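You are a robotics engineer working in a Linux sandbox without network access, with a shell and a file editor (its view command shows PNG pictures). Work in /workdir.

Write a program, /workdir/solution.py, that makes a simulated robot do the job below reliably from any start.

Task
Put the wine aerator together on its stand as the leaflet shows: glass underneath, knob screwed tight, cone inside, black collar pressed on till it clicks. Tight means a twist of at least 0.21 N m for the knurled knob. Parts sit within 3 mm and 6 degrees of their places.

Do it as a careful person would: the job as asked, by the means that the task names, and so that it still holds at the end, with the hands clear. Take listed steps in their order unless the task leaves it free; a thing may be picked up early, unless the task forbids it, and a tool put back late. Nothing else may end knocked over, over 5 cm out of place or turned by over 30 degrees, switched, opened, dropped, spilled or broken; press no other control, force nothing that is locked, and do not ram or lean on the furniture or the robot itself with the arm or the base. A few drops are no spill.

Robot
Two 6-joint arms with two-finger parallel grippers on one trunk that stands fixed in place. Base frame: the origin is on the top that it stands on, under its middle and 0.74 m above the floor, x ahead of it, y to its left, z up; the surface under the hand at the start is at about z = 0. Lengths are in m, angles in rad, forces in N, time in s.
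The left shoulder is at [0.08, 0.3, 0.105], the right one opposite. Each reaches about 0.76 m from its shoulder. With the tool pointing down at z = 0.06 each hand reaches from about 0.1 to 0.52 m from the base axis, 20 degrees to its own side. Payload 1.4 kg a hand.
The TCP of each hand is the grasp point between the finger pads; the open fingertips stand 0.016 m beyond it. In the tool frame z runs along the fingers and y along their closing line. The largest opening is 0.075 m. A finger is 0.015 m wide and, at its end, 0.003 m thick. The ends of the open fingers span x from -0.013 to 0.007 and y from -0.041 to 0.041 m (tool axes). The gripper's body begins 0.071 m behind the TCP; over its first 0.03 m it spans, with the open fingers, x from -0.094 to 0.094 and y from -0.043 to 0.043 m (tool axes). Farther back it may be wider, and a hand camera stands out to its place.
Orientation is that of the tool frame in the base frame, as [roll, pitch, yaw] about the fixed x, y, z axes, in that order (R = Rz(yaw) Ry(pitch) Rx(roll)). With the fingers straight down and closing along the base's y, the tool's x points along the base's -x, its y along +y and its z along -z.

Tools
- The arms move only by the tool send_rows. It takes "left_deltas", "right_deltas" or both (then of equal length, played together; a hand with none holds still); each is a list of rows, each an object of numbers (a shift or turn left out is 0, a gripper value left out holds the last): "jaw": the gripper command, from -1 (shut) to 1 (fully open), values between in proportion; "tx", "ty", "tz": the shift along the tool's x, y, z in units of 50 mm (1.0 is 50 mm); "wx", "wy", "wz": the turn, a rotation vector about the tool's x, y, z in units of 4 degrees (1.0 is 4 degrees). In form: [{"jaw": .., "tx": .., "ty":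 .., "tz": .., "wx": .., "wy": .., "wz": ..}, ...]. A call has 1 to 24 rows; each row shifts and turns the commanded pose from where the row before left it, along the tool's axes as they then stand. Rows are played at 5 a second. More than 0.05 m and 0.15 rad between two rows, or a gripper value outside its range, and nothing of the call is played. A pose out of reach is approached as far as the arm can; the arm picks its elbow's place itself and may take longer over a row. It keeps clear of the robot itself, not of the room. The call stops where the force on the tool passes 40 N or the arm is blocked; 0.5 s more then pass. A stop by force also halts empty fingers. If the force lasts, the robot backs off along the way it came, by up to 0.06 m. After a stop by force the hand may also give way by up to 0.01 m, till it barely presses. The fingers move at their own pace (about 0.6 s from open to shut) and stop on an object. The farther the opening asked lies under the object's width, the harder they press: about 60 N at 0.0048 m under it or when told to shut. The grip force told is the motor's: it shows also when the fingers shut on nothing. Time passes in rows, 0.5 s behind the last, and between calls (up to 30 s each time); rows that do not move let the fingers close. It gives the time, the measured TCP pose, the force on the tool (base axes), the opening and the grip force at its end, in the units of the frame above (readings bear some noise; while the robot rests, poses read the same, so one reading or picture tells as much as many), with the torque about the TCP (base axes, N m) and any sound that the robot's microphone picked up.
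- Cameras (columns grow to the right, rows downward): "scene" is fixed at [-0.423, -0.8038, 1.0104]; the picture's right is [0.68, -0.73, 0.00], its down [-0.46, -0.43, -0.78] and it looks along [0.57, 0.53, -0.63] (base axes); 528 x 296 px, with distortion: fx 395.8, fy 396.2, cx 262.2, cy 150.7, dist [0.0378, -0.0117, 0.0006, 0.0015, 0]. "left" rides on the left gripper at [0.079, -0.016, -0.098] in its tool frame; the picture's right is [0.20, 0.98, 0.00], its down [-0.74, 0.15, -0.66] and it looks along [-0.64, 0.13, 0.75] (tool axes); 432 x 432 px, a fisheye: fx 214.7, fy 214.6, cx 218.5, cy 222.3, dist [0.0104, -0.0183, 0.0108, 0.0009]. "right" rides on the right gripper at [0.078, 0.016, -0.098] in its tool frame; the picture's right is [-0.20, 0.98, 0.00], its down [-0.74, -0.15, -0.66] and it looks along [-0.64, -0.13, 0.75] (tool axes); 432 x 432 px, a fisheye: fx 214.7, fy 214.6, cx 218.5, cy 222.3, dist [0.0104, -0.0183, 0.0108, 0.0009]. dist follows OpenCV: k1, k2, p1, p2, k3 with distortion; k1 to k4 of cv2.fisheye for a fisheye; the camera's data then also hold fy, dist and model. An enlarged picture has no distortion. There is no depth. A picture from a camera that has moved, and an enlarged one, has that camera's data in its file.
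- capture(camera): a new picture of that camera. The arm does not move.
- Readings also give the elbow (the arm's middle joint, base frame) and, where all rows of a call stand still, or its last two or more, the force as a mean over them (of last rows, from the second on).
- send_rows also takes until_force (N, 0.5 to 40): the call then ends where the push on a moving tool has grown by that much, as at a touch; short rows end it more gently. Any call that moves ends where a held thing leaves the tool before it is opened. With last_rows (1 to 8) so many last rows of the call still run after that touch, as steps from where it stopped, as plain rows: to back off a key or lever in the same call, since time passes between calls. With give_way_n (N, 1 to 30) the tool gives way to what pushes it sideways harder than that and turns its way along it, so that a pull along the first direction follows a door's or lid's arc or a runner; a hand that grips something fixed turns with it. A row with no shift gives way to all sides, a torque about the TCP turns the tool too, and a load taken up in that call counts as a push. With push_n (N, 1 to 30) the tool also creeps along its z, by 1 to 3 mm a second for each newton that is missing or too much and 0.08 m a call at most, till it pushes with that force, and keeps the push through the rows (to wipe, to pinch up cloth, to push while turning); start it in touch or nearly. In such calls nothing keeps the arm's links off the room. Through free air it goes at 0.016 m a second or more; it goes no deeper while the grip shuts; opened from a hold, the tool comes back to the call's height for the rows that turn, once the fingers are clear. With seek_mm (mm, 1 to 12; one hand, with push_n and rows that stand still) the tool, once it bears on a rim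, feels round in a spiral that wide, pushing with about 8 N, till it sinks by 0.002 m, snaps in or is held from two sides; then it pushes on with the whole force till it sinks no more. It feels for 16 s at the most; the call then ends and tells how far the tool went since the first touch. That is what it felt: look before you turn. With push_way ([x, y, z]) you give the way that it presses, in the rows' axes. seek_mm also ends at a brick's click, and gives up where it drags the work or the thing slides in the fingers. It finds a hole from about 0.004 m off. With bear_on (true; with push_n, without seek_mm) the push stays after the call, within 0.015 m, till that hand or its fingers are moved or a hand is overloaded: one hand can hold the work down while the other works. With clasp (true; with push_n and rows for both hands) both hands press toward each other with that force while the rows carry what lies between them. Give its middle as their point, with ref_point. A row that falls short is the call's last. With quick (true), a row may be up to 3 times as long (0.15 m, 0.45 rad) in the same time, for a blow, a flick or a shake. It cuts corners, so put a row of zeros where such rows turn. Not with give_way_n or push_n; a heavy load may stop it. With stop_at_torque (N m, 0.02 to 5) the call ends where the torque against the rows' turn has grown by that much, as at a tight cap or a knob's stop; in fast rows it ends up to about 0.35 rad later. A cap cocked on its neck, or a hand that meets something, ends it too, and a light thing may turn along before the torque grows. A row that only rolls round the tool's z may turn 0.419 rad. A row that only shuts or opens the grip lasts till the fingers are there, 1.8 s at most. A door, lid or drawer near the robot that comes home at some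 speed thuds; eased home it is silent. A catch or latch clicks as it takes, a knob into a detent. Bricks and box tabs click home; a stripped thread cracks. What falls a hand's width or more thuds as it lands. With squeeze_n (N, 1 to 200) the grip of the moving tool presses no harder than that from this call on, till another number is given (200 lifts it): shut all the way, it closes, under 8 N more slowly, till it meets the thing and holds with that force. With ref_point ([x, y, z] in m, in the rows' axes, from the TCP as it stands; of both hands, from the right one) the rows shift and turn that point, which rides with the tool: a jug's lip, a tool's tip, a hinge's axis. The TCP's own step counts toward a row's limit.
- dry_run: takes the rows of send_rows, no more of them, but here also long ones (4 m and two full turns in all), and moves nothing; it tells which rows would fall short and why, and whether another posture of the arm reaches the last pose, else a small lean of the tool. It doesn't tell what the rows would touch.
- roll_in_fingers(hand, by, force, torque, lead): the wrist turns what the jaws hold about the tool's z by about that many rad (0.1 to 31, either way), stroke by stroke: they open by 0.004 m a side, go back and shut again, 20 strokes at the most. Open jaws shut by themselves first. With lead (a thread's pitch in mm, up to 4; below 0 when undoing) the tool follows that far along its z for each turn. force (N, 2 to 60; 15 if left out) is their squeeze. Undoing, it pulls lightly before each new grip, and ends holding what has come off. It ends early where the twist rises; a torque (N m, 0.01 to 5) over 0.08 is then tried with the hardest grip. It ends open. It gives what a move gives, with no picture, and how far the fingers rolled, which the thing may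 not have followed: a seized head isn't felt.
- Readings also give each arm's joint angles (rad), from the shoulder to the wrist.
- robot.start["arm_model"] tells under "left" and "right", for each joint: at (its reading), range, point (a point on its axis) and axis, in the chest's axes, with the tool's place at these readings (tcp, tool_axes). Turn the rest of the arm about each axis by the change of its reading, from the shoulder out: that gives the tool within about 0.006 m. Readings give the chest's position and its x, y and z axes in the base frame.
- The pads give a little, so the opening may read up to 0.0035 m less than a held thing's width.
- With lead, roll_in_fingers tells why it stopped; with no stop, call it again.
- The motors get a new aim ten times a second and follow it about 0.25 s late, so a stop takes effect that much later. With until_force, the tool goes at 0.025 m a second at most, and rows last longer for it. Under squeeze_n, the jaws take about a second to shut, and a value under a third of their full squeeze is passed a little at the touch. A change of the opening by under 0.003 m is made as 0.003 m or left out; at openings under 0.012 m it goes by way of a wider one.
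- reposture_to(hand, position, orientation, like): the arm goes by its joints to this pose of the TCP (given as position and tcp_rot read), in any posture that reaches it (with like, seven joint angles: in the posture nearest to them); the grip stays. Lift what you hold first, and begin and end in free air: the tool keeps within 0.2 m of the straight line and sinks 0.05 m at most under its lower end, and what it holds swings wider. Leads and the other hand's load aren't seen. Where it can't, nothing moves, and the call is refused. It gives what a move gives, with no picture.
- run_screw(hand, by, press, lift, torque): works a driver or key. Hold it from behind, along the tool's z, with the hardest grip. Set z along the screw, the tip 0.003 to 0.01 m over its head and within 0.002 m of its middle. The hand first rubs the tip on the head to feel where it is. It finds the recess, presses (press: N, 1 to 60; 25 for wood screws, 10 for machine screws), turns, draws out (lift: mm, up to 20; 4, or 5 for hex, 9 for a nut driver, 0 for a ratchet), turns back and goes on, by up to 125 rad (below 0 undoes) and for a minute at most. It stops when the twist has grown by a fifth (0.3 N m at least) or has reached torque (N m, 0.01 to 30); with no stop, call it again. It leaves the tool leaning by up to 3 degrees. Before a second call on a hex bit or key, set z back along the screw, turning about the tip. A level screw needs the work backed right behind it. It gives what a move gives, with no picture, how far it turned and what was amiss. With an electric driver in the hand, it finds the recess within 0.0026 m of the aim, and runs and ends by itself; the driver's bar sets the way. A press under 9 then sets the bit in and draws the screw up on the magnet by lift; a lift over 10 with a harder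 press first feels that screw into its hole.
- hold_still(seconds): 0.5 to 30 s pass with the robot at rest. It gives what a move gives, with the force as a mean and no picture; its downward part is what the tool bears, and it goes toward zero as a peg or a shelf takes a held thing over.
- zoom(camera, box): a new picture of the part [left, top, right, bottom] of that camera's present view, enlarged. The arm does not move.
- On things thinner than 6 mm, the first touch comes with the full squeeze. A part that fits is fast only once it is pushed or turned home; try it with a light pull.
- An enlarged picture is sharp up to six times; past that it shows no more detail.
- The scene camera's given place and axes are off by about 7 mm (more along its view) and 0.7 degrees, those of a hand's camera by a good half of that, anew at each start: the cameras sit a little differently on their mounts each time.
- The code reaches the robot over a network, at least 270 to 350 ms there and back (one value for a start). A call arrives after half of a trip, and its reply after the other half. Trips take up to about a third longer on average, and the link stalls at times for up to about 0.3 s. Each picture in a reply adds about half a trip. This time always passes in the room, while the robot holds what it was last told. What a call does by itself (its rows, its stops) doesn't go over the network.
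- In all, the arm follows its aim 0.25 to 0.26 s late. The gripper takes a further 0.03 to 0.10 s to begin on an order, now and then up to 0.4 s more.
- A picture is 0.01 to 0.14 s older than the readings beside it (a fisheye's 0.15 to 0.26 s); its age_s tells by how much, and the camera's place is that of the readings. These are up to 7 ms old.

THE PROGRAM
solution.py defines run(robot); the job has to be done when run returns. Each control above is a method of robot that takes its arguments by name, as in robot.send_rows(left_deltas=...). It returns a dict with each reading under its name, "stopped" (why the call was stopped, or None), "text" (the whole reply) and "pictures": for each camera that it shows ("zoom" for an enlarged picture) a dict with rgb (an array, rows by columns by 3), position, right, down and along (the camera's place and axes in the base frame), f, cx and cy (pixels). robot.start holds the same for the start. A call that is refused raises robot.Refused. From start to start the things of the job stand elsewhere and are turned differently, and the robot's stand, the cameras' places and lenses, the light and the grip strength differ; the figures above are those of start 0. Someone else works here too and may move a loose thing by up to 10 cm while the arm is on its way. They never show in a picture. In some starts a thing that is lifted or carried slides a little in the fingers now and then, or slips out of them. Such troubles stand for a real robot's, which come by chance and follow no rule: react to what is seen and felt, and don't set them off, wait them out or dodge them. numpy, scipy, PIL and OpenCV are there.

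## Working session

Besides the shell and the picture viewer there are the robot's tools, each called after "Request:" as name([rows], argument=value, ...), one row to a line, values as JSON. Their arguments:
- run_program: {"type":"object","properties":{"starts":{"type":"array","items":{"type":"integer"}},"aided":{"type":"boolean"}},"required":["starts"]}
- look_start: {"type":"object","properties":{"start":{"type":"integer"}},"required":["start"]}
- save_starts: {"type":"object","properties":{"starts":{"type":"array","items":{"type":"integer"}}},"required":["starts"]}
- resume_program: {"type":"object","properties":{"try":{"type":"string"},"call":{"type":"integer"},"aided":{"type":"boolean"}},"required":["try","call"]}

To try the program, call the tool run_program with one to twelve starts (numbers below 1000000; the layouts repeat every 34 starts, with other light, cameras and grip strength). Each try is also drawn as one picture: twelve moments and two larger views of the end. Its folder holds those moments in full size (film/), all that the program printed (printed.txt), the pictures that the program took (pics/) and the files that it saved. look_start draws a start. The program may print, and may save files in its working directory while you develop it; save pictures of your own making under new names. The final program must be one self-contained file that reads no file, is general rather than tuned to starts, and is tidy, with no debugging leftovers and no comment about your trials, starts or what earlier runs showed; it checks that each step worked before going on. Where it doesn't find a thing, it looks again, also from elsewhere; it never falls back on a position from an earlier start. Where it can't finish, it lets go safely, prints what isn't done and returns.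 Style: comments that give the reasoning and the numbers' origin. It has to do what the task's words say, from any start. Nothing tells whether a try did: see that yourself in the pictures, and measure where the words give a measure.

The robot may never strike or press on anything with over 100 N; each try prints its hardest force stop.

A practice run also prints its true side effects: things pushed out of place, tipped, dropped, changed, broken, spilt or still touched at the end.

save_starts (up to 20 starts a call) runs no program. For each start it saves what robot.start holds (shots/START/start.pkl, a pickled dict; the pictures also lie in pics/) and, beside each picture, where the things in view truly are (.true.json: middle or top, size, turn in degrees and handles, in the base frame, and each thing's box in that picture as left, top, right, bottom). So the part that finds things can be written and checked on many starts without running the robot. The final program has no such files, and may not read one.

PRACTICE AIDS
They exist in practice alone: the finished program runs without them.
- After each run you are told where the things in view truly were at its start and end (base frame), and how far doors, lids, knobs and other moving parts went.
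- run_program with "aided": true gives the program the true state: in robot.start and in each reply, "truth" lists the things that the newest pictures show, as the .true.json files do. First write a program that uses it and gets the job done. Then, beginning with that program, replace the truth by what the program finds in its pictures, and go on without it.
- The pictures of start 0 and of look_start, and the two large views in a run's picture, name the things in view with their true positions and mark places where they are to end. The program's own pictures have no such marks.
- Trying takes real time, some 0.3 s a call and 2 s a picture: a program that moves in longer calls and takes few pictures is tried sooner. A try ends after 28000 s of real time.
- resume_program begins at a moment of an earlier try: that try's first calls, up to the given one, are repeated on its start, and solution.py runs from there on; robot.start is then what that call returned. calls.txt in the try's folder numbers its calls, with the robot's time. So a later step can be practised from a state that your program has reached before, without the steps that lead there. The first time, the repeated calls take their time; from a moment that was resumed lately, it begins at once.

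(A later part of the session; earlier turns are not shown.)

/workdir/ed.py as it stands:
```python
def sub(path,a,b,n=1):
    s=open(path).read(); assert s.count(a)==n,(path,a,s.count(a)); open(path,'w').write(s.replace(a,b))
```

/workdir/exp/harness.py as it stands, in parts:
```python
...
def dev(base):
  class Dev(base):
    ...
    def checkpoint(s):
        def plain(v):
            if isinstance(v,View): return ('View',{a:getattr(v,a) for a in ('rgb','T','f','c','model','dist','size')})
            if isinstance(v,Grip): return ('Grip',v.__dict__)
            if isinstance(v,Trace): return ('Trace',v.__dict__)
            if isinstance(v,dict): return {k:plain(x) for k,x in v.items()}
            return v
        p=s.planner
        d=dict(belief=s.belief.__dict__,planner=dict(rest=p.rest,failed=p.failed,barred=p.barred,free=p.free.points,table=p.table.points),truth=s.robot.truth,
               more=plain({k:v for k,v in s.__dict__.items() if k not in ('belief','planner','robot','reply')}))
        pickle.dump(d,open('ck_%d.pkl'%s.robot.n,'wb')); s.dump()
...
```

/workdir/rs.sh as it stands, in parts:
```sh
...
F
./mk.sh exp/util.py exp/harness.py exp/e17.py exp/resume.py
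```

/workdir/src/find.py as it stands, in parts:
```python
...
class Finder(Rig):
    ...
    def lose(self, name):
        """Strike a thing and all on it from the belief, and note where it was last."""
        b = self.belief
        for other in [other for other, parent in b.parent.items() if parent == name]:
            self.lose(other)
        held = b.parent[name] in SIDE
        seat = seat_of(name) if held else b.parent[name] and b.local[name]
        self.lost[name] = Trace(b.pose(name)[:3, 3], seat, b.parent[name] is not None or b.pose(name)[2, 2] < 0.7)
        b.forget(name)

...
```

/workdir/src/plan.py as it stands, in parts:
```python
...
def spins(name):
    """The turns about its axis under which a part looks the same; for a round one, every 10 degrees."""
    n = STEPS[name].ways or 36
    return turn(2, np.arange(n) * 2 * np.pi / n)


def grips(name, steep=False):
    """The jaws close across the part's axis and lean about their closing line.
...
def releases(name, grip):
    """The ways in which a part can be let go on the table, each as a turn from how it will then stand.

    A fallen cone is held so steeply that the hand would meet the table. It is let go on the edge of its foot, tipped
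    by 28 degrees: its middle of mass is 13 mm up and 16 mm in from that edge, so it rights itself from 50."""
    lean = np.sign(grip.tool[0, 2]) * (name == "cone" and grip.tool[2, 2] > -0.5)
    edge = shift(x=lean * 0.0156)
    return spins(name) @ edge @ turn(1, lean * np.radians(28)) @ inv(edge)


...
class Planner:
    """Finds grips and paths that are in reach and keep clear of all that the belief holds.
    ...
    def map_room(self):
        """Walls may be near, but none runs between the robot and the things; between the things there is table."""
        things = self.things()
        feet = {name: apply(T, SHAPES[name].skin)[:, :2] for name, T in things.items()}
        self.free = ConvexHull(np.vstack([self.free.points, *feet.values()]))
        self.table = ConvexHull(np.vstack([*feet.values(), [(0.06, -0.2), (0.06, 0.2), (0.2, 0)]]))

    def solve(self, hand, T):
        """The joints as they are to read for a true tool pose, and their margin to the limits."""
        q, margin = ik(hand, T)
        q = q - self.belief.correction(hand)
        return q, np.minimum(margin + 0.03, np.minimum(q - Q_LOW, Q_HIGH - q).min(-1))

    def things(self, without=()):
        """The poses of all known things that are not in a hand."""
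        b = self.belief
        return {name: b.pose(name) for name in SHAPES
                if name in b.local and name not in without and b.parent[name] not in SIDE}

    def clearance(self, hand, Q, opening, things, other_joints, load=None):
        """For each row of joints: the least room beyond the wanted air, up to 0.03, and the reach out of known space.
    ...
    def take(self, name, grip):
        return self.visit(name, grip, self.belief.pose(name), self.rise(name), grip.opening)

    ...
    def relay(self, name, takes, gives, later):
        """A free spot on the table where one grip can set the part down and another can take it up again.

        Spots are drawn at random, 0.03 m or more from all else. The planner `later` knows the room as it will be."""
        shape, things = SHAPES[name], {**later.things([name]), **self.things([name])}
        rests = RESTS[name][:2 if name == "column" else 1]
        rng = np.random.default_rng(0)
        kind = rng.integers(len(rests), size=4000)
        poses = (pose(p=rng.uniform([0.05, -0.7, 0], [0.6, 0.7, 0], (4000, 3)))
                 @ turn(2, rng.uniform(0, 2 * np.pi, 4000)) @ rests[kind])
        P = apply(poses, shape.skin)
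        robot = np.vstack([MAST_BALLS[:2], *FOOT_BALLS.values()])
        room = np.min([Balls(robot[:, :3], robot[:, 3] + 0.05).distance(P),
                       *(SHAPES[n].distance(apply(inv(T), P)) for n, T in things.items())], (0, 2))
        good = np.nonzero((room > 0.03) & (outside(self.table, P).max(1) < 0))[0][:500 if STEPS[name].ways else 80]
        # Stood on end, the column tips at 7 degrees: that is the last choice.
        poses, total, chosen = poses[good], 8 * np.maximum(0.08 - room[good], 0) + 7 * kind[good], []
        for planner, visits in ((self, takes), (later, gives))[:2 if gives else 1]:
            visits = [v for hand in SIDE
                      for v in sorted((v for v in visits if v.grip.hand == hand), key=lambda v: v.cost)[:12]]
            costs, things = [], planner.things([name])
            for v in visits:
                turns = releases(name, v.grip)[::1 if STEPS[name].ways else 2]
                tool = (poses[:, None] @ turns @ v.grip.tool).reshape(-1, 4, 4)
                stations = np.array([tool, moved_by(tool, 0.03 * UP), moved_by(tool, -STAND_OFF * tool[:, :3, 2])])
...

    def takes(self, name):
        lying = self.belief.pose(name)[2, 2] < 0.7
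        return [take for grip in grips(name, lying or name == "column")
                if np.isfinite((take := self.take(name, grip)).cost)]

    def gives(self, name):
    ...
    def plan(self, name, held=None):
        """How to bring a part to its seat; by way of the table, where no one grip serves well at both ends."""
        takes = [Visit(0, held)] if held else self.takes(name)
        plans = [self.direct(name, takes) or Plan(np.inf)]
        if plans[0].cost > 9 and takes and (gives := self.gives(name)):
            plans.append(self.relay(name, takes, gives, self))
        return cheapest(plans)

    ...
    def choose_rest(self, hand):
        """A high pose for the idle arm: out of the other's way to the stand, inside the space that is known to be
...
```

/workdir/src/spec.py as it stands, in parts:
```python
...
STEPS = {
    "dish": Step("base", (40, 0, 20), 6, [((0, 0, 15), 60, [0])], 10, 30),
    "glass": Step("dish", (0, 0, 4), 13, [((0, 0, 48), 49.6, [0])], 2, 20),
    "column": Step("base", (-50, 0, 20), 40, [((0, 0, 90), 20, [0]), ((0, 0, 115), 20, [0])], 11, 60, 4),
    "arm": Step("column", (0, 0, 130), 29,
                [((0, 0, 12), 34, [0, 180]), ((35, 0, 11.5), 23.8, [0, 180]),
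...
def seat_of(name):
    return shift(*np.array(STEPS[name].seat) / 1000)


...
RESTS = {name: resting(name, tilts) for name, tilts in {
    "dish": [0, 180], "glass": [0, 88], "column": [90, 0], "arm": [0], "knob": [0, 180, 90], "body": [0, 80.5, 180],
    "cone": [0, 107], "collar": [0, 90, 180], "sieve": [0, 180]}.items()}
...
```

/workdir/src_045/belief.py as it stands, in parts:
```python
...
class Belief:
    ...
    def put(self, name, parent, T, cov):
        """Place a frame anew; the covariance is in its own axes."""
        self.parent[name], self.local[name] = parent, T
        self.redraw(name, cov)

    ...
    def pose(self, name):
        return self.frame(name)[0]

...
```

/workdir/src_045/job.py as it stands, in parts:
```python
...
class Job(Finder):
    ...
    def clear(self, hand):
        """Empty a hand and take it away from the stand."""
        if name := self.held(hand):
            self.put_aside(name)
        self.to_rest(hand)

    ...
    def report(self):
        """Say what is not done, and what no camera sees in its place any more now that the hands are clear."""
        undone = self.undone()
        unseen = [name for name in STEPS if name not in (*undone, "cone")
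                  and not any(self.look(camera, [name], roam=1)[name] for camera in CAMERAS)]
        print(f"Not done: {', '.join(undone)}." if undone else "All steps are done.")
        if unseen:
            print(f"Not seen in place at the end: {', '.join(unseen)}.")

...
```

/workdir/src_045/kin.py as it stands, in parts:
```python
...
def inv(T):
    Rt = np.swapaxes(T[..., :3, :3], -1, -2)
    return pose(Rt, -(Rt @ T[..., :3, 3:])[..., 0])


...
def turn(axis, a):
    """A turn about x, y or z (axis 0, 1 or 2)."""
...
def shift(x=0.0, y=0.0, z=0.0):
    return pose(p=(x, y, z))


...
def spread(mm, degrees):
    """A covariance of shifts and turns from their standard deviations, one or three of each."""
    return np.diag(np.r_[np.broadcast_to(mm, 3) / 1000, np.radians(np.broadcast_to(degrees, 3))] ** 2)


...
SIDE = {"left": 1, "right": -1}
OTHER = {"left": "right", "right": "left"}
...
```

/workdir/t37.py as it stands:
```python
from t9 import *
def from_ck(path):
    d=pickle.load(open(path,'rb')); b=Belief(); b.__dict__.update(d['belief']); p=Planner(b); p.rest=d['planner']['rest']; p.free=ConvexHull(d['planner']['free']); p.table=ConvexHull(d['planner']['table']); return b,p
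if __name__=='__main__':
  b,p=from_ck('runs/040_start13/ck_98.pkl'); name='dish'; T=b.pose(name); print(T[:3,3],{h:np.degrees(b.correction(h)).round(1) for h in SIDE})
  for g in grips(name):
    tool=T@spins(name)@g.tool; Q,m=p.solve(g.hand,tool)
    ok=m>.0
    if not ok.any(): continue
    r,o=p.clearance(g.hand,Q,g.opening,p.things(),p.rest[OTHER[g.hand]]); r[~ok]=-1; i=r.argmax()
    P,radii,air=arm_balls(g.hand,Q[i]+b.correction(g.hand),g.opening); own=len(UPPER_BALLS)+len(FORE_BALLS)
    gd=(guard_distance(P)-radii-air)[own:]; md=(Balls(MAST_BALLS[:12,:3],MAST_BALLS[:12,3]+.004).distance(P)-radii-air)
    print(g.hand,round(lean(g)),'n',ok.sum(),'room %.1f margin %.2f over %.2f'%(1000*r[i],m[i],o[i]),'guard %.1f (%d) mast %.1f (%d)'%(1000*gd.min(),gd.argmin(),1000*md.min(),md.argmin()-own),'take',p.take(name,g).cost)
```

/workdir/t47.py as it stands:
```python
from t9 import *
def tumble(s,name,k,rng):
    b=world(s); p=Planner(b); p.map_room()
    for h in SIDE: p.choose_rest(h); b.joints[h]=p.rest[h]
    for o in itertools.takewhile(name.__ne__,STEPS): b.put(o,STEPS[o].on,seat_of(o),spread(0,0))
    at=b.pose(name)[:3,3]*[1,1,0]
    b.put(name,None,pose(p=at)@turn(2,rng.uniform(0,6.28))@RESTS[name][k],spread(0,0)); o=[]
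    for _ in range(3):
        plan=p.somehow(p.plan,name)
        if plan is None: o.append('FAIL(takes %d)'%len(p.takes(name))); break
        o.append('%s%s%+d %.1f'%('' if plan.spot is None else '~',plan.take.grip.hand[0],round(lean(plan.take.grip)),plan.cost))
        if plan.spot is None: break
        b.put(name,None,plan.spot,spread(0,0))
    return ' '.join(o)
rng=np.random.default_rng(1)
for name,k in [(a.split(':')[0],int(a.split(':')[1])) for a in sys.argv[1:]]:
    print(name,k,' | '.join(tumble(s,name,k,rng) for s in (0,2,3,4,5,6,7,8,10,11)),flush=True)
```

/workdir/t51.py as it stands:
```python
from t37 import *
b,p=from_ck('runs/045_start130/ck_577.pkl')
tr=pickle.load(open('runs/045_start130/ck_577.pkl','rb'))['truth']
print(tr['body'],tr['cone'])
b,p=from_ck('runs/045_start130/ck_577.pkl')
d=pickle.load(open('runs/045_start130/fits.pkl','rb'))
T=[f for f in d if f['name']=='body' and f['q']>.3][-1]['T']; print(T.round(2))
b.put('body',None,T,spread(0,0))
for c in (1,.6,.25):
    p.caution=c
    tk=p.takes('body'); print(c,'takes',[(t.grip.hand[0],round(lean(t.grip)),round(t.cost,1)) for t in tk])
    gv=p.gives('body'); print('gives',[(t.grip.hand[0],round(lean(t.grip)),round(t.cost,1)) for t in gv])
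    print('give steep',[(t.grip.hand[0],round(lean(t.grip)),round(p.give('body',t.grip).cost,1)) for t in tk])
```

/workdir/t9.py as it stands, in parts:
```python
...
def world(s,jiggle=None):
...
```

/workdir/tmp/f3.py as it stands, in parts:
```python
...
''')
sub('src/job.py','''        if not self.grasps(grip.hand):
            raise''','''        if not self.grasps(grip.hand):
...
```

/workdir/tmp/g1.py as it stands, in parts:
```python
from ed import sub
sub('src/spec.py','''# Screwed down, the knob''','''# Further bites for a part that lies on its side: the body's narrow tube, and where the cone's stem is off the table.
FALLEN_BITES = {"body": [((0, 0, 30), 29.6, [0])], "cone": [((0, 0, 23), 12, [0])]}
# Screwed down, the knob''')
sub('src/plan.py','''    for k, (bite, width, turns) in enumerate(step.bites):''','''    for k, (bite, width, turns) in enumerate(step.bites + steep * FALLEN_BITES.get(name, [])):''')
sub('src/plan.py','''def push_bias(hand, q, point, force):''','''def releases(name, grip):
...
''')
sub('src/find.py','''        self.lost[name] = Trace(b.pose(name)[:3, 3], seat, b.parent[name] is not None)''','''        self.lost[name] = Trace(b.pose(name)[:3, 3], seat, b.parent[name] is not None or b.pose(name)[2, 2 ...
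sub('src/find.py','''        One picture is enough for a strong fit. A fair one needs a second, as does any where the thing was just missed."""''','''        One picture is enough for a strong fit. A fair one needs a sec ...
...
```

```bash
cd /workdir; export OMP_NUM_THREADS=1 OPENBLAS_NUM_THREADS=1; echo $PYTHONPATH; (timeout 550 python t47.py cone:1 body:1) 2>&1 | tail -8; python t51.py
```

```text
cone 1 FAIL(takes 0) | ~l-70 6.7 r+36 0.4 | ~r+76 6.5 r+36 0.5 | ~l-70 6.9 r+36 0.6 | FAIL(takes 0) | FAIL(takes 0) | ~l-70 6.4 l+36 0.5 | ~r+76 5.3 l+36 0.4 | ~r+76 5.5 r+43 0.6 | ~r+76 7.2 r+36 0.4
body 1 r+60 2.2 | r+88 4.2 | r+43 1.9 | r+76 4.4 | r+43 1.5 | r+68 6.0 | r+48 4.6 | r+88 4.9 | r-55 5.4 | r+88 5.3
{'name': 'aerator body', 'centre': [0.309, -0.199, 0.021], 'size': [0.046, 0.046, 0.086], 'yaw': 174.0, 'tilt': 81, 'foot_top_z': [-0.017, 0.06]} {'name': 'spreader cone', 'centre': [0.526, -0.036, 0.012], 'size': [0.036, 0.036, 0.045], 'yaw': 171.0, 'tilt': 107, 'foot_top_z': [-0.015, 0.039]}
[[-0.53 -0.78 -0.34  0.34]
 [ 0.33  0.18 -0.93 -0.15]
 [ 0.78 -0.6   0.16  0.  ]
 [ 0.    0.    0.    1.  ]]
1 takes []
gives [('l', -55, np.float64(3.3)), ('r', -55, np.float64(3.3)), ('l', -42, np.float64(3.2)), ('l', 36, np.float64(0.4)), ('r', 36, np.float64(0.5)), ('l', 43, np.float64(0.5)), ('r', 43, np.float64(0.5)), ('l', 48, np.float64(0.6)), ('r', 48, np.float64(0.6)), ('l', 53, np.float64(0.7)), ('r', 53, np.float64(0.7)), ('l', 60, np.float64(0.9)), ('r', 60, np.float64(0.9))]
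give steep []
0.6 takes []
gives [('l', -55, np.float64(3.2)), ('r', -55, np.float64(3.2)), ('l', -42, np.float64(3.1)), ('l', 36, np.float64(0.3)), ('r', 36, np.float64(0.4)), ('l', 43, np.float64(0.4)), ('r', 43, np.float64(0.4)), ('l', 48, np.float64(0.5)), ('r', 48, np.float64(0.5)), ('l', 53, np.float64(0.6)), ('r', 53, np.float64(0.6)), ('l', 60, np.float64(0.9)), ('r', 60, np.float64(0.9))]
give steep []
0.25 takes []
gives [('l', -55, np.float64(3.1)), ('r', -55, np.float64(3.2)), ('l', -42, np.float64(3.0)), ('l', 36, np.float64(0.2)), ('r', 36, np.float64(0.3)), ('l', 43, np.float64(0.3)), ('r', 43, np.float64(0.3)), ('l', 48, np.float64(0.4)), ('r', 48, np.float64(0.4)), ('l', 53, np.float64(0.5)), ('r', 53, np.float64(0.5)), ('l', 60, np.float64(0.8)), ('r', 60, np.float64(0.8))]
give steep []
```

```bash
cd /workdir; export OMP_NUM_THREADS=1 OPENBLAS_NUM_THREADS=1; cat >> t51.py <<'E'
p.caution=1
name='body'; print(T[:3,3])
for g in grips(name,True):
    if g.hand=='left': continue
    tool=T@spins(name)@g.tool; Q,m=p.solve(g.hand,tool); ok=m>.05
    if not ok.any(): print(g.key,'reach'); continue
    th=p.things(); r,o=p.clearance(g.hand,Q,g.opening,th,p.rest[OTHER[g.hand]]); r[~ok]=-1; i=r.argmax()
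    each={n:round(1000*p.clearance(g.hand,Q[[i]],g.opening,{n:th[n]},p.rest[OTHER[g.hand]])[0][0],1) for n in th}
    none=round(1000*p.clearance(g.hand,Q[[i]],g.opening,{},p.rest[OTHER[g.hand]])[0][0],1)
    print(g.key,'room %.1f over %.2f'%(1000*r[i],o[i]),'bare',none,{n:v for n,v in each.items() if v<none})
E
python t51.py | tail -38
```

```text
give steep []
[ 0.3351 -0.1451  0.004 ]
('right', 0, np.float64(0.0), -55) room -6.4 over 0.00 bare -3.6 {'collar': np.float64(-6.4)}
('right', 0, np.float64(0.0), -42) room -6.2 over 0.00 bare -0.1 {'collar': np.float64(-6.2)}
('right', 0, np.float64(0.0), -30) room -11.0 over 0.01 bare -8.0 {'collar': np.float64(-8.9), 'sieve': np.float64(-11.0)}
('right', 0, np.float64(0.0), -18) room -21.7 over 0.02 bare -19.9 {'sieve': np.float64(-21.7)}
('right', 0, np.float64(0.0), -5) room -24.9 over 0.03 bare -24.9 {}
('right', 0, np.float64(0.0), 10) room -29.2 over 0.00 bare -29.2 {}
('right', 0, np.float64(0.0), 20) room -32.2 over 0.00 bare -32.2 {}
('right', 0, np.float64(0.0), 28) room -28.0 over 0.00 bare -28.0 {}
('right', 0, np.float64(0.0), 36) room -17.9 over 0.00 bare -17.9 {}
('right', 0, np.float64(0.0), 43) room -11.3 over 0.00 bare -8.6 {'collar': np.float64(-10.6), 'sieve': np.float64(-11.3)}
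('right', 0, np.float64(0.0), 48) room -10.1 over 0.00 bare -10.1 {}
('right', 0, np.float64(0.0), 53) room -10.3 over 0.00 bare -5.3 {'collar': np.float64(-10.3)}
('right', 0, np.float64(0.0), 60) room -10.4 over 0.00 bare -10.4 {}
('right', 0, np.float64(0.0), -85) room -5.3 over 0.00 bare -5.3 {}
('right', 0, np.float64(0.0), -70) room -5.7 over 0.00 bare -5.7 {}
('right', 0, np.float64(0.0), 68) room -10.1 over 0.00 bare -5.5 {'collar': np.float64(-10.1)}
('right', 0, np.float64(0.0), 76) room -10.2 over 0.00 bare -10.2 {}
('right', 0, np.float64(0.0), 88) reach
('right', 1, np.float64(0.0), -55) room -6.8 over 0.00 bare -6.8 {}
('right', 1, np.float64(0.0), -42) room -6.4 over 0.00 bare -6.4 {}
('right', 1, np.float64(0.0), -30) room -9.6 over 0.00 bare -9.6 {}
('right', 1, np.float64(0.0), -18) room -20.6 over 0.00 bare -18.1 {'sieve': np.float64(-20.6)}
('right', 1, np.float64(0.0), -5) room -24.3 over 0.00 bare -24.3 {}
('right', 1, np.float64(0.0), 10) room -30.2 over 0.00 bare -30.2 {}
('right', 1, np.float64(0.0), 20) room -44.1 over 0.00 bare -44.1 {}
('right', 1, np.float64(0.0), 28) room -34.3 over 0.00 bare -34.3 {}
('right', 1, np.float64(0.0), 36) room -20.2 over 0.00 bare -20.2 {}
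('right', 1, np.float64(0.0), 43) room -15.2 over 0.00 bare -13.4 {'collar': np.float64(-15.2)}
('right', 1, np.float64(0.0), 48) room -15.0 over 0.00 bare -8.1 {'body': np.float64(-8.7), 'collar': np.float64(-15.0)}
('right', 1, np.float64(0.0), 53) room -17.9 over 0.00 bare -12.2 {'collar': np.float64(-17.9)}
('right', 1, np.float64(0.0), 60) room -19.3 over 0.00 bare -19.3 {}
('right', 1, np.float64(0.0), -85) room -6.1 over 0.00 bare -6.1 {}
('right', 1, np.float64(0.0), -70) room -6.5 over 0.00 bare -6.5 {}
('right', 1, np.float64(0.0), 68) reach
('right', 1, np.float64(0.0), 76) reach
('right', 1, np.float64(0.0), 88) reach
```

```bash
cd /workdir; export OMP_NUM_THREADS=1 OPENBLAS_NUM_THREADS=1; sed -i "s/^b.put('body',None,T,spread(0,0))/T=pose(p=[.310,-.192,0])@turn(2,np.arctan2(-T[1,2],-T[0,2]))@RESTS['body'][1]; print(T.round(3)); b.put('body',None,T,spread(0,0))/" t51.py; python t51.py | cut -c1-200 | sed 's/np.float64//g' | grep -v '^gives' | tail -48
```

```text
 [ 0.    0.    0.    1.  ]]
[[ 0.056 -0.94  -0.336  0.324]
 [ 0.155  0.341 -0.927 -0.152]
 [ 0.986  0.     0.165  0.014]
 [ 0.     0.     0.     1.   ]]
1 takes [('r', -55, (2.8)), ('r', -85, (2.6)), ('r', -70, (2.3))]
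give steep [('r', -55, inf), ('r', -85, inf), ('r', -70, inf)]
0.6 takes [('r', -55, (2.7)), ('r', -85, (2.6)), ('r', -70, (2.3))]
give steep [('r', -55, inf), ('r', -85, inf), ('r', -70, inf)]
0.25 takes [('r', -55, (2.5)), ('r', -85, (2.6)), ('r', -70, (2.3))]
give steep [('r', -55, inf), ('r', -85, inf), ('r', -70, inf)]
[ 0.3245 -0.1521  0.0145]
('right', 0, (0.0), -55) room -4.3 over 0.00 bare -3.7 {'collar': (-4.3)}
('right', 0, (0.0), -42) room -3.4 over 0.00 bare -3.4 {}
('right', 0, (0.0), -30) room -6.5 over 0.00 bare -6.5 {}
('right', 0, (0.0), -18) room -11.0 over 0.03 bare -11.0 {}
('right', 0, (0.0), -5) room -16.6 over 0.03 bare -16.6 {}
('right', 0, (0.0), 10) room -19.9 over 0.01 bare -19.9 {}
('right', 0, (0.0), 20) room -21.4 over 0.00 bare -21.4 {}
('right', 0, (0.0), 28) room -22.5 over 0.00 bare -22.5 {}
('right', 0, (0.0), 36) room -12.7 over 0.00 bare -8.7 {'sieve': (-12.7)}
('right', 0, (0.0), 43) room -5.6 over 0.00 bare 3.7 {'collar': (-5.6), 'sieve': (-4.7)}
('right', 0, (0.0), 48) room -5.3 over 0.00 bare -3.0 {'collar': (-5.3)}
('right', 0, (0.0), 53) room -5.1 over 0.00 bare 1.3 {'collar': (-5.1)}
('right', 0, (0.0), 60) room -4.8 over 0.00 bare 1.2 {'collar': (-4.8)}
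('right', 0, (0.0), -85) room -3.9 over 0.00 bare -3.1 {'collar': (-3.9)}
('right', 0, (0.0), -70) room -3.4 over 0.00 bare -3.4 {}
('right', 0, (0.0), 68) room -2.8 over 0.00 bare 6.3 {'body': (4.9), 'collar': (-2.8)}
('right', 0, (0.0), 76) room -4.8 over 0.00 bare 1.4 {'collar': (-4.8)}
('right', 0, (0.0), 88) reach
('right', 1, (0.0), -55) room 0.6 over 0.00 bare 0.6 {}
('right', 1, (0.0), -42) room -2.7 over 0.00 bare 0.9 {'body': (-0.5), 'collar': (-2.7)}
('right', 1, (0.0), -30) room -9.1 over 0.00 bare -7.9 {'sieve': (-9.1)}
('right', 1, (0.0), -18) room -13.5 over 0.01 bare -13.5 {}
('right', 1, (0.0), -5) room -15.6 over 0.00 bare -15.6 {}
('right', 1, (0.0), 10) room -19.7 over 0.00 bare -19.7 {}
('right', 1, (0.0), 20) room -31.9 over 0.00 bare -31.9 {}
('right', 1, (0.0), 28) room -22.3 over 0.00 bare -22.3 {}
('right', 1, (0.0), 36) room -13.9 over 0.00 bare -13.9 {}
('right', 1, (0.0), 43) room -11.3 over 0.00 bare 4.3 {'body': (-8.5), 'collar': (-11.3), 'sieve': (-0.6)}
('right', 1, (0.0), 48) room -10.2 over 0.00 bare -10.2 {}
('right', 1, (0.0), 53) room -8.8 over 0.00 bare -8.3 {'body': (-8.4), 'collar': (-8.8)}
('right', 1, (0.0), 60) room -8.0 over 0.00 bare -5.8 {'body': (-7.1), 'collar': (-8.0)}
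('right', 1, (0.0), -85) room 5.4 over 0.00 bare 5.4 {}
('right', 1, (0.0), -70) room 5.0 over 0.00 bare 5.0 {}
('right', 1, (0.0), 68) room -8.3 over 0.00 bare -8.3 {}
('right', 1, (0.0), 76) reach
('right', 1, (0.0), 88) reach
```

```bash
cd /workdir; export OMP_NUM_THREADS=1 OPENBLAS_NUM_THREADS=1; python - <<'E'
from ed import sub
sub('src/plan.py','''        rests = RESTS[name][:2 if name == "column" else 1]
''','''        rests = RESTS[name][:2 if self.lies(name) else 1]
''')
sub('src/plan.py','''        # Stood on end, the column tips at 7 degrees: that is the last choice.
''','''        # The last choice is to lay a fallen part down again, or to stand the column on end, as it tips at 7 degrees.
''')
sub('src/plan.py','''    def takes(self, name):
        lying = self.belief.pose(name)[2, 2] < 0.7
        return [take for grip in grips(name, lying or name == "column")
                if np.isfinite((take := self.take(name, grip)).cost)]
''','''    def lies(self, name):
        """Whether a part has fallen over, or is the column, which is laid out on its side."""
        return name == "column" or self.belief.pose(name)[2, 2] < 0.7

    def takes(self, name):
        return [take for grip in grips(name, self.lies(name)) if np.isfinite((take := self.take(name, grip)).cost)]
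''')
sub('src/find.py','b.parent[name] is not None or b.pose(name)[2, 2] < 0.7)','b.parent[name] is not None or self.planner.lies(name))')
sub('src/spec.py','"knob": [0, 180, 90]','"knob": [0, 90, 180]')
E
cat > t52.py <<'E'
from t9 import *
rng=np.random.default_rng(1); name=sys.argv[1]
for s in (0,2,3,4,5,6,7,8,10,11):
    b=world(s); p=Planner(b); p.map_room()
    for h in SIDE: p.choose_rest(h); b.joints[h]=p.rest[h]
    for o in itertools.takewhile(name.__ne__,STEPS): b.put(o,STEPS[o].on,seat_of(o),spread(0,0))
    at=b.pose(name)[:3,3]*[1,1,0]; T=pose(p=at)@turn(2,rng.uniform(0,6.28))@RESTS[name][1]
    b.put(name,None,T,spread(0,0)); o=[]
    for g in grips(name,True):
        tool=T@spins(name)@g.tool; Q,m=p.solve(g.hand,tool); ok=m>.05
        if not ok.any(): continue
        r,_=p.clearance(g.hand,Q,g.opening,p.things(),p.rest[OTHER[g.hand]]); r[~ok]=-1
        o.append((round(1000*r.max(),1),g.hand[0],g.key[1],g.key[3]))
    print(s,at[:2].round(2),T[:3,2].round(2),[(float(a),*b) for a,*b in sorted(o)[::-1][:5]])
E
python t52.py cone
```

```text
0 [ 0.56 -0.2 ] [ 0.95  0.07 -0.29] [(-29.5, 'l', 1, -85), (-48.9, 'l', 0, -85)]
2 [ 0.34 -0.17] [-0.91  0.3  -0.29] [(1.3, 'r', 1, -70), (1.3, 'l', 1, -70), (1.2, 'r', 1, -85), (-0.6, 'r', 1, 76), (-1.1, 'l', 1, -85)]
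3 [ 0.29 -0.26] [-0.59 -0.75 -0.29] [(2.1, 'r', 1, 76), (1.3, 'r', 1, -70), (1.2, 'r', 1, -85), (-0.5, 'r', 1, 88), (-2.3, 'r', 1, 68)]
4 [ 0.29 -0.18] [-0.91  0.31 -0.29] [(1.3, 'r', 1, -70), (1.3, 'l', 1, -70), (1.2, 'r', 1, -85), (1.2, 'l', 1, -85), (-0.4, 'r', 1, 76)]
5 [ 0.39 -0.39] [ 0.36 -0.89 -0.29] [(2.2, 'r', 1, 88), (-0.6, 'r', 1, 76), (-2.5, 'r', 0, 88), (-5.2, 'r', 0, 76), (-12.9, 'r', 1, 68)]
6 [ 0.33 -0.16] [ 0.85 -0.44 -0.29] [(-0.5, 'r', 1, 88), (-2.9, 'r', 1, 76), (-5.2, 'r', 0, 88), (-6.8, 'r', 0, 76), (-8.9, 'r', 1, 68)]
7 [ 0.22 -0.24] [-0.45  0.85 -0.29] [(2.2, 'r', 1, 88), (2.1, 'r', 1, 76), (1.3, 'r', 1, -70), (1.3, 'l', 1, -70), (1.2, 'r', 1, -85)]
8 [ 0.17 -0.24] [ 0.8  -0.52 -0.29] [(2.2, 'r', 1, 88), (2.1, 'r', 1, 76), (-2.3, 'r', 1, 68), (-2.5, 'r', 0, 88), (-2.6, 'r', 0, 76)]
10 [-0.   -0.18] [ 0.91  0.29 -0.29] [(-3.8, 'r', 1, 76), (-3.8, 'l', 1, 76), (-4.1, 'r', 1, -70), (-4.1, 'l', 1, -70), (-5.0, 'l', 1, 88)]
11 [ 0.25 -0.42] [-0.94 -0.16 -0.29] [(2.2, 'r', 1, 88), (2.1, 'r', 1, 76), (1.2, 'r', 1, -85), (-1.4, 'r', 1, -70), (-2.3, 'r', 1, 68)]
```

```bash
cd /workdir; export OMP_NUM_THREADS=1 OPENBLAS_NUM_THREADS=1; python - <<'E'
from ed import sub
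sub('src/plan.py','''    A fallen cone is held so steeply that the hand would meet the table. It is let go on the edge of its foot, tipped
    by 28 degrees: its middle of mass is 13 mm up and 16 mm in from that edge, so it rights itself from 50."""
    lean = np.sign(grip.tool[0, 2]) * (name == "cone" and grip.tool[2, 2] > -0.5)
    edge = shift(x=lean * 0.0156)
    return spins(name) @ edge @ turn(1, lean * np.radians(28)) @ inv(edge)
''','''    A fallen cone is held so steeply that the hand would meet the table. It is let go tipped on the edge of its foot,
    by 38 degrees at most: its middle of mass is 13 mm up and 16 mm in from that edge, so it rights itself from 50."""
    lean = np.degrees(np.arccos(-grip.tool[2, 2]))
    side = np.sign(grip.tool[0, 2]) * (name == "cone" and lean > 62)
    edge = shift(x=side * 0.0156)
    return spins(name) @ edge @ turn(1, side * np.radians(min(lean - 42, 38))) @ inv(edge)
''')
sub('exp/harness.py',"if k not in ('belief','planner','robot','reply')","if k not in ('belief','planner','robot','reply','hints')")
sub('src/job.py','''        """Say what is not done, and what no camera sees in its place any more now that the hands are clear."""
        undone = self.undone()
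        unseen = [name for name in STEPS if name not in (*undone, "cone")
''','''        """Say what is not done, and what no camera sees in its place any more now that the hands are clear.

        The collar hides the cone and most of the body, and shows by its own place that they are there."""
        undone = self.undone()
        unseen = [name for name in STEPS if name not in (*undone, "body", "cone")
''')
E
(timeout 550 python t47.py cone:1 body:1 glass:1 knob:1) 2>&1 | tail -8; ./rs.sh 045_start130 577 9; grep -n "" runs/045_start130/calls.txt | sed -n 575,580p | cut -c1-200
```

```text
cone 1 FAIL(takes 0) | ~l-70 6.7 r+36 0.4 | ~r+76 6.5 l+36 0.5 | ~l-70 6.9 l+36 0.5 | FAIL(takes 0) | ~r+88 5.6 l+36 0.4 | ~r+88 5.5 l+36 0.4 | ~r+76 5.4 l+36 0.4 | ~r+76 5.6 r+36 0.7 | ~r+76 7.2 r+36 0.4
body 1 r+60 2.2 | r+88 4.2 | r+43 1.9 | r+76 4.4 | r+43 1.5 | r+68 6.0 | r+48 4.6 | r+88 4.9 | r-55 5.4 | r+88 5.3
glass 1 r+68 2.8 | r-42 4.4 | ~r+88 15.6 r+68 3.4 | r+60 3.9 | r-42 4.1 | r+60 3.3 | ~r+88 13.6 r+48 2.6 | ~r-70 15.6 l+68 4.0 | r-42 4.6 | r-42 4.4
knob 1 l+53 2.6 | l+88 4.3 | FAIL(takes 0) | l+53 3.3 | l+60 2.8 | l-55 5.2 | r-85 7.5 | FAIL(takes 0) | FAIL(takes 0) | r-42 4.8
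575:575 1246.8 s zoom
576:576 1247.4 s zoom
577:577 1248.6 s zoom
578:578 1249.8 s capture
579:579 1250.3 s zoom
580:580 1250.8 s zoom
```

```bash
cd /workdir; export OMP_NUM_THREADS=1 OPENBLAS_NUM_THREADS=1; sed -i "s/o.append('%s%s%+d %.1f'%('' if plan.spot is None else '~',plan.take.grip.hand\[0\],round(lean(plan.take.grip)),plan.cost))/o.append('%s%s%d%+d %.1f'%('' if plan.spot is None else '~',plan.take.grip.hand[0],plan.take.grip.key[1],round(lean(plan.take.grip)),plan.cost))/" t47.py; python t47.py body:1
```

```text
body 1 r0+60 2.2 | r0-42 4.9 | l0+68 3.8 | l0-42 4.8 | r0+43 1.5 | r0+76 6.3 | r0+48 2.4 | r0+88 4.9 | r0+76 2.5 | r0+88 5.5
```

Request:
resume_program(try="045_start130", call=577, aided=true)

```text
start 130: the program ran to its end; ended at 2670 s after 1169 calls; force stops 0; side effects: none; picture: runs/046_start130/film.png
truly, at the start (base frame, m): slate base middle [0.362, 0.028, 0.03], turned -68.0 degrees; drip dish middle [0.19, 0.147, 0.009], turned -47.0 degrees; small tasting glass middle [0.18, -0.438, 0.037], turned 60.0 degrees; square column middle [0.314, 0.246, 0.01], turned 71.0 degrees; wooden arm middle [0.421, 0.303, 0.008], turned 72.0 degrees; aerator body middle [0.393, -0.257, 0.043], turned 165.0 degrees; spreader cone middle [0.489, -0.156, 0.023], turned 64.0 degrees; sediment sieve middle [0.205, -0.312, 0.012], turned -83.0 degrees; knurled knob middle [0.176, -0.039, 0.011], turned 99.0 degrees; pouring collar middle [0.249, -0.217, 0.022], turned -96.0 degrees; wine aerator leaflet middle [0.622, 0.249, 0.133], turned -93.0 degrees
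truly, at the end (base frame, m): slate base middle [0.362, 0.028, 0.03], turned -68.0 degrees; drip dish middle [0.377, -0.009, 0.029], turned -49.0 degrees; small tasting glass middle [0.377, -0.009, 0.061], turned -166.0 degrees; square column middle [0.343, 0.074, 0.1], turned -68.0 degrees; wooden arm middle [0.362, 0.028, 0.158], turned -69.0 degrees; aerator body middle [0.376, -0.01, 0.159], turned -108.0 degrees; sediment sieve middle [0.376, -0.011, 0.237], turned -119.0 degrees; knurled knob middle [0.344, 0.073, 0.178], turned 125.0 degrees; pouring collar middle [0.376, -0.011, 0.216], turned -69.0 degrees
Trouble: the cone is not where it was.
Trouble: not found: cone.
Trouble: the left hand does not get round the sieve.
All steps are done.
1746 2662s cpu 144 DONE 9 []
```

```bash
cd /workdir; grep -v '^      fit' runs/046_start130/log.txt | grep -v 'scan\|line up\|down ' | cut -c1-170 | head -150
```

```text
583 1249s cpu   1 sighted scene body [ 0.266 -0.245] [(0.03, 'body')]
603 1262s cpu   3 sighted scene body [ 0.266 -0.245] [(0.06, 'body')]
614 1262s cpu   4 sighted left body [ 0.291 -0.207] [(0.03, 'body')]
615 1262s cpu   5 sighted left body [ 0.278 -0.163] [(0.03, 'body')]
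636 1286s cpu   7 sighted scene body [ 0.272 -0.239] [(0.03, 'body')]
647 1286s cpu   8 sighted left body [ 0.291 -0.163] [(0.04, 'body')]
648 1286s cpu   8 sighted left body [ 0.297 -0.207] [(0.04, 'body')]
670 1311s cpu  10 sighted scene body [ 0.297 -0.226] [(0.03, 'body')]
705 1338s cpu  13 sighted scene body [ 0.266 -0.245] [(0.05, 'body')]
706 1338s cpu  13 sighted scene body [ 0.303 -0.226] [(0.05, 'body')]
718 1338s cpu  14 sighted left body [ 0.291 -0.201] [(0.02, 'body')]
740 1366s cpu  16 sighted scene body [ 0.259 -0.245] [(0.05, 'body')]
741 1366s cpu  17 sighted scene body [ 0.303 -0.226] [(0.04, 'body')]
770 1388s cpu  19 sighted scene body [ 0.337 -0.158] [(0.49, 'body'), (0.04, 'body'), (0.01, 'body'), (0.02, 'body')]
771 1388s cpu  20 sighted scene body [ 0.323 -0.22 ] [(0.08, 'body')]
804 1416s cpu  23 sighted scene body [ 0.325 -0.155] [(0.58, 'body'), (0.06, 'body'), (0.03, 'body'), (0.04, 'body')]
805 1416s cpu  23 sighted scene body [ 0.332 -0.152] [(0.03, 'body')]
806 1416s cpu  24 sighted scene body [ 0.334 -0.146] [(0.34, 'body'), (0.05, 'body'), (0.02, 'body'), (0.04, 'body')]
820 1416s cpu  25 sighted right body [ 0.325 -0.149] [(0.51, 'body'), (0.08, 'body'), (0.02, 'body'), (0.04, 'body')]
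821 1416s cpu  26 sighted right body [ 0.334 -0.146] [(0.14, 'body'), (0.06, 'body'), (0.03, 'body'), (0.03, 'body')]
822 1416s cpu  27 sighted right body [ 0.334 -0.146] [(0.14, 'body'), (0.05, 'body'), (0.02, 'body'), (0.04, 'body')]
823 1416s cpu  27 sighted right body [ 0.341 -0.142] [(0.11, 'body')]
823 1416s cpu  27 FOUND body None [3. 9. 0.] tilt 81/81
823 1416s cpu  29 plan body 14.3 right True
845 1508s cpu  31 plan body 2.4 left False
887 1622s cpu  36 seated? body [ 0.3  0.3 -0.1] [ 0.  0. -0.]
887 1622s cpu  36 seated? body [ 0.3  0.3 -0.1] [ 0.  0. -0.]
887 1622s cpu  36 plan cone 0.7 right False
Trouble: the cone is not where it was.
899 1643s cpu  38 sighted scene cone [ 0.475 -0.289] [(0.03, 'cone')]
900 1643s cpu  38 sighted scene cone [ 0.462 -0.25 ] [(0.04, 'cone')]
901 1643s cpu  38 sighted scene cone [ 0.475 -0.319] [(0.04, 'cone')]
906 1643s cpu  39 sighted right cone [0.578 0.073] [(0.04, 'cone')]
907 1643s cpu  39 sighted right cone [ 0.526 -0.043] [(0.04, 'cone')]
908 1643s cpu  40 sighted right cone [ 0.522 -0.017] [(0.06, 'cone')]
929 1667s cpu  41 sighted scene cone [-0.008 -0.108] [(0.05, 'cone')]
930 1667s cpu  41 sighted scene cone [ 0.785 -0.216] [(0.04, 'cone')]
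931 1667s cpu  42 sighted scene cone [ 0.798 -0.603] [(0.03, 'cone')]
940 1667s cpu  43 sighted right cone [ 0.526 -0.035] [(0.03, 'cone')]
941 1667s cpu  43 sighted right cone [ 0.522 -0.009] [(0.06, 'cone')]
942 1667s cpu  43 sighted right cone [ 0.785 -0.25 ] [(0.04, 'cone')]
964 1694s cpu  45 sighted scene cone [0.539 0.676] [(0.02, 'cone')]
965 1694s cpu  45 sighted scene cone [-0.008 -0.108] [(0.05, 'cone')]
966 1694s cpu  45 sighted scene cone [ 0.785 -0.224] [(0.04, 'cone')]
980 1694s cpu  47 sighted left cone [ 0.781 -0.06 ] [(0.04, 'cone')]
981 1694s cpu  47 sighted left cone [ 0.781 -0.095] [(0.04, 'cone')]
982 1694s cpu  47 sighted left cone [ 0.781 -0.177] [(0.04, 'cone')]
1005 1732s cpu  49 sighted scene cone [ 0.522 -0.039] [(0.05, 'cone')]
1006 1732s cpu  49 sighted scene cone [ 0.522 -0.013] [(0.07, 'cone')]
1007 1732s cpu  49 sighted scene cone [-0.008 -0.108] [(0.04, 'cone')]
1018 1732s cpu  50 sighted right cone [ 0.518 -0.013] [(0.04, 'cone')]
1019 1732s cpu  51 sighted right cone [-0.077  0.56 ] [(0.02, 'cone')]
1041 1760s cpu  52 sighted scene cone [ 0.522 -0.013] [(0.08, 'cone')]
1042 1760s cpu  53 sighted scene cone [ 0.522 -0.039] [(0.07, 'cone')]
1043 1760s cpu  53 sighted scene cone [-0.064  0.659] [(0.03, 'cone')]
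1054 1760s cpu  54 sighted left cone [ 0.518 -0.009] [(0.05, 'cone')]
1055 1760s cpu  54 sighted left cone [0.496 0.672] [(0.07, 'cone')]
1056 1760s cpu  54 sighted left cone [ 0.776 -0.091] [(0.06, 'cone')]
1078 1788s cpu  56 sighted scene cone [0.526 0.676] [(0.04, 'cone')]
1079 1788s cpu  56 sighted scene cone [0.552 0.676] [(0.03, 'cone')]
1080 1788s cpu  56 sighted scene cone [0.514 0.638] [(0.03, 'cone')]
1094 1788s cpu  57 sighted right cone [ 0.518 -0.009] [(0.04, 'cone')]
1095 1788s cpu  58 sighted right cone [ 0.776 -0.065] [(0.03, 'cone')]
1096 1788s cpu  58 sighted right cone [ 0.776 -0.211] [(0.03, 'cone')]
1118 1819s cpu  62 sighted scene cone [-0.051  0.574] [(0.03, 'cone')]
1119 1819s cpu  62 sighted scene cone [-0.092  0.589] [(0.05, 'cone')]
1120 1819s cpu  62 sighted scene cone [0.517 0.664] [(0.07, 'cone')]
1134 1819s cpu  64 sighted left cone [-0.077 -0.219] [(0.04, 'cone')]
1135 1819s cpu  64 sighted left cone [-0.073 -0.211] [(0.04, 'cone')]
1136 1819s cpu  64 sighted left cone [ 0.689 -0.083] [(0.02, 'cone')]
1157 1850s cpu  68 sighted scene cone [0.589 0.697] [(0.03, 'cone')]
1158 1850s cpu  68 sighted scene cone [0.602 0.722] [(0.09, 'cone')]
1159 1850s cpu  68 sighted scene cone [-0.051  0.574] [(0.03, 'cone')]
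1174 1850s cpu  70 sighted left cone [ 0.422 -0.246] [(0.03, 'cone')]
1175 1850s cpu  70 sighted left cone [ 0.422 -0.246] [(0.04, 'cone')]
1176 1850s cpu  70 sighted left cone [ 0.445 -0.25 ] [(0.03, 'cone')]
1198 1883s cpu  74 sighted scene cone [0.589 0.697] [(0.02, 'cone')]
1199 1883s cpu  74 sighted scene cone [ 0.507 -0.043] [(0.05, 'cone')]
1200 1883s cpu  74 sighted scene cone [-0.051  0.574] [(0.03, 'cone')]
1209 1883s cpu  75 sighted right cone [ 0.477 -0.665] [(0.03, 'cone')]
1210 1883s cpu  76 sighted right cone [ 0.507 -0.682] [(0.02, 'cone')]
1211 1883s cpu  76 sighted right cone [ 0.516 -0.67 ] [(0.03, 'cone')]
1233 1915s cpu  79 sighted scene cone [0.584 0.697] [(0.01, 'cone')]
1234 1915s cpu  79 sighted scene cone [ 0.507 -0.043] [(0.06, 'cone')]
1235 1915s cpu  80 sighted scene cone [0.553 0.666] [(0.03, 'cone')]
1244 1915s cpu  81 sighted left cone [0.485 0.796] [(0.06, 'cone')]
1245 1915s cpu  81 sighted left cone [0.526 0.63 ] [(0.05, 'cone')]
1246 1915s cpu  81 sighted left cone [0.722 0.556] [(0.03, 'cone')]
Trouble: not found: cone.
1250 1915s cpu  81 sighted scene cone [ 0.526 -0.035] [(0.05, 'cone')]
1273 1950s cpu  83 sighted scene cone [-0.008 -0.116] [(0.03, 'cone')]
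1274 1950s cpu  83 sighted scene cone [ 0.785 -0.216] [(0.03, 'cone')]
1275 1950s cpu  83 sighted scene cone [0.449 0.233] [(0.05, 'cone')]
1284 1950s cpu  84 sighted right cone [ 0.522 -0.009] [(0.04, 'cone')]
1285 1950s cpu  85 sighted right cone [ 0.781 -0.069] [(0.03, 'cone')]
1286 1950s cpu  85 sighted right cone [ 0.776 -0.104] [(0.03, 'cone')]
1308 1977s cpu  87 sighted scene cone [0.535 0.672] [(0.03, 'cone')]
1309 1977s cpu  87 sighted scene cone [0.561 0.676] [(0.04, 'cone')]
1310 1977s cpu  87 sighted scene cone [-0.008 -0.108] [(0.05, 'cone')]
1324 1977s cpu  88 sighted left cone [ 0.781 -0.06 ] [(0.04, 'cone')]
1325 1977s cpu  89 sighted left cone [ 0.432 -0.233] [(0.03, 'cone')]
1326 1977s cpu  89 sighted left cone [ 0.776 -0.108] [(0.04, 'cone')]
1348 2008s cpu  91 sighted scene cone [0.539 0.676] [(0.02, 'cone')]
1349 2008s cpu  91 sighted scene cone [-0.068  0.659] [(0.03, 'cone')]
1350 2008s cpu  91 sighted scene cone [-0.003 -0.108] [(0.03, 'cone')]
1361 2008s cpu  92 sighted right cone [ 0.768 -0.069] [(0.04, 'cone')]
1362 2008s cpu  92 sighted right cone [ 0.518 -0.017] [(0.05, 'cone')]
1363 2008s cpu  92 sighted right cone [ 0.772 -0.095] [(0.03, 'cone')]
1384 2034s cpu  94 sighted scene cone [0.526 0.681] [(0.03, 'cone')]
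1385 2034s cpu  94 sighted scene cone [ 0.785 -0.328] [(0.04, 'cone')]
1386 2034s cpu  94 sighted scene cone [ 0.785 -0.272] [(0.04, 'cone')]
1401 2034s cpu  96 sighted left cone [ 0.255 -0.315] [(0.03, 'cone')]
1402 2034s cpu  96 sighted left cone [ 0.367 -0.095] [(0.04, 'cone')]
1403 2034s cpu  96 sighted left cone [ 0.208 -0.237] [(0.04, 'cone')]
1425 2065s cpu  98 sighted scene cone [0.526 0.672] [(0.04, 'cone')]
1426 2065s cpu  98 sighted scene cone [0.552 0.676] [(0.02, 'cone')]
1427 2065s cpu  98 sighted scene cone [-0.068  0.659] [(0.03, 'cone')]
1436 2065s cpu  99 sighted left cone [0.483 0.672] [(0.07, 'cone')]
1437 2065s cpu  99 sighted left cone [0.742 0.569] [(0.06, 'cone')]
1438 2065s cpu 100 sighted left cone [0.544 0.754] [(0.02, 'cone')]
1460 2092s cpu 103 sighted scene cone [0.826 0.217] [(0.0, 'cone')]
1461 2092s cpu 103 sighted scene cone [-0.051  0.574] [(0.04, 'cone')]
1462 2092s cpu 103 sighted scene cone [0.553 0.666] [(0.04, 'cone')]
1474 2092s cpu 105 sighted right cone [-0.065  0.581] [(0.03, 'cone')]
1475 2092s cpu 105 sighted right cone [-0.065  0.577] [(0.03, 'cone')]
1476 2092s cpu 105 sighted right cone [-0.076  0.592] [(0.04, 'cone')]
1498 2123s cpu 109 sighted scene cone [0.826 0.217] [(0.0, 'cone')]
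1499 2123s cpu 109 sighted scene cone [-0.051  0.57 ] [(0.03, 'cone')]
1500 2123s cpu 109 sighted scene cone [-0.093  0.587] [(0.04, 'cone')]
1515 2123s cpu 111 sighted left cone [ 0.708 -0.366] [(0.03, 'cone')]
1516 2123s cpu 111 sighted left cone [ 0.773 -0.18 ] [(0.03, 'cone')]
1517 2123s cpu 111 sighted left cone [ 0.764 -0.174] [(0.03, 'cone')]
1539 2155s cpu 115 sighted scene cone [-0.051  0.574] [(0.03, 'cone')]
1540 2155s cpu 115 sighted scene cone [-0.079  0.591] [(0.03, 'cone')]
1541 2155s cpu 115 sighted scene cone [0.511 0.668] [(0.04, 'cone')]
1555 2155s cpu 118 sighted right cone [ 0.517 -0.   ] [(0.45, 'cone'), (0.05, 'cone'), (0.05, 'cone')]
1556 2155s cpu 118 sighted right cone [ 0.507 -0.039] [(0.04, 'cone')]
1557 2155s cpu 118 sighted right cone [ 0.518 -0.038] [(0.08, 'cone')]
1557 2155s cpu 118 FOUND cone None [-4. 14. -0.] tilt 107/107
1557 2155s cpu 119 plan cone 7.2 right True
1584 2269s cpu 123 plan cone 0.7 right False
1625 2367s cpu 128 seated? cone [0.7 0.1 0.1] [0.  0.3 0. ]
1625 2367s cpu 128 seated? cone [0.7 0.1 0.1] [0.  0.3 0. ]
1625 2367s cpu 128 plan collar 0.6 left False
1670 2473s cpu 135 press 4 [1.5, -2.2, 4.4] heard: thud
1671 2477s cpu 135 press 8 [-1.8, 2.6, 2.9] heard: thud
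1672 2482s cpu 135 press 12 [0.1, -0.2, 11.1] heard: thud
   TEXT 1673 heard: snap
1673 2486s cpu 135 press 16 [1.2, -0.3, 14.1] heard: thudheard: snap
1679 2504s cpu 135 seated? collar [ 0.   0.  -0.2] [-0.1  0.1  0. ]
```

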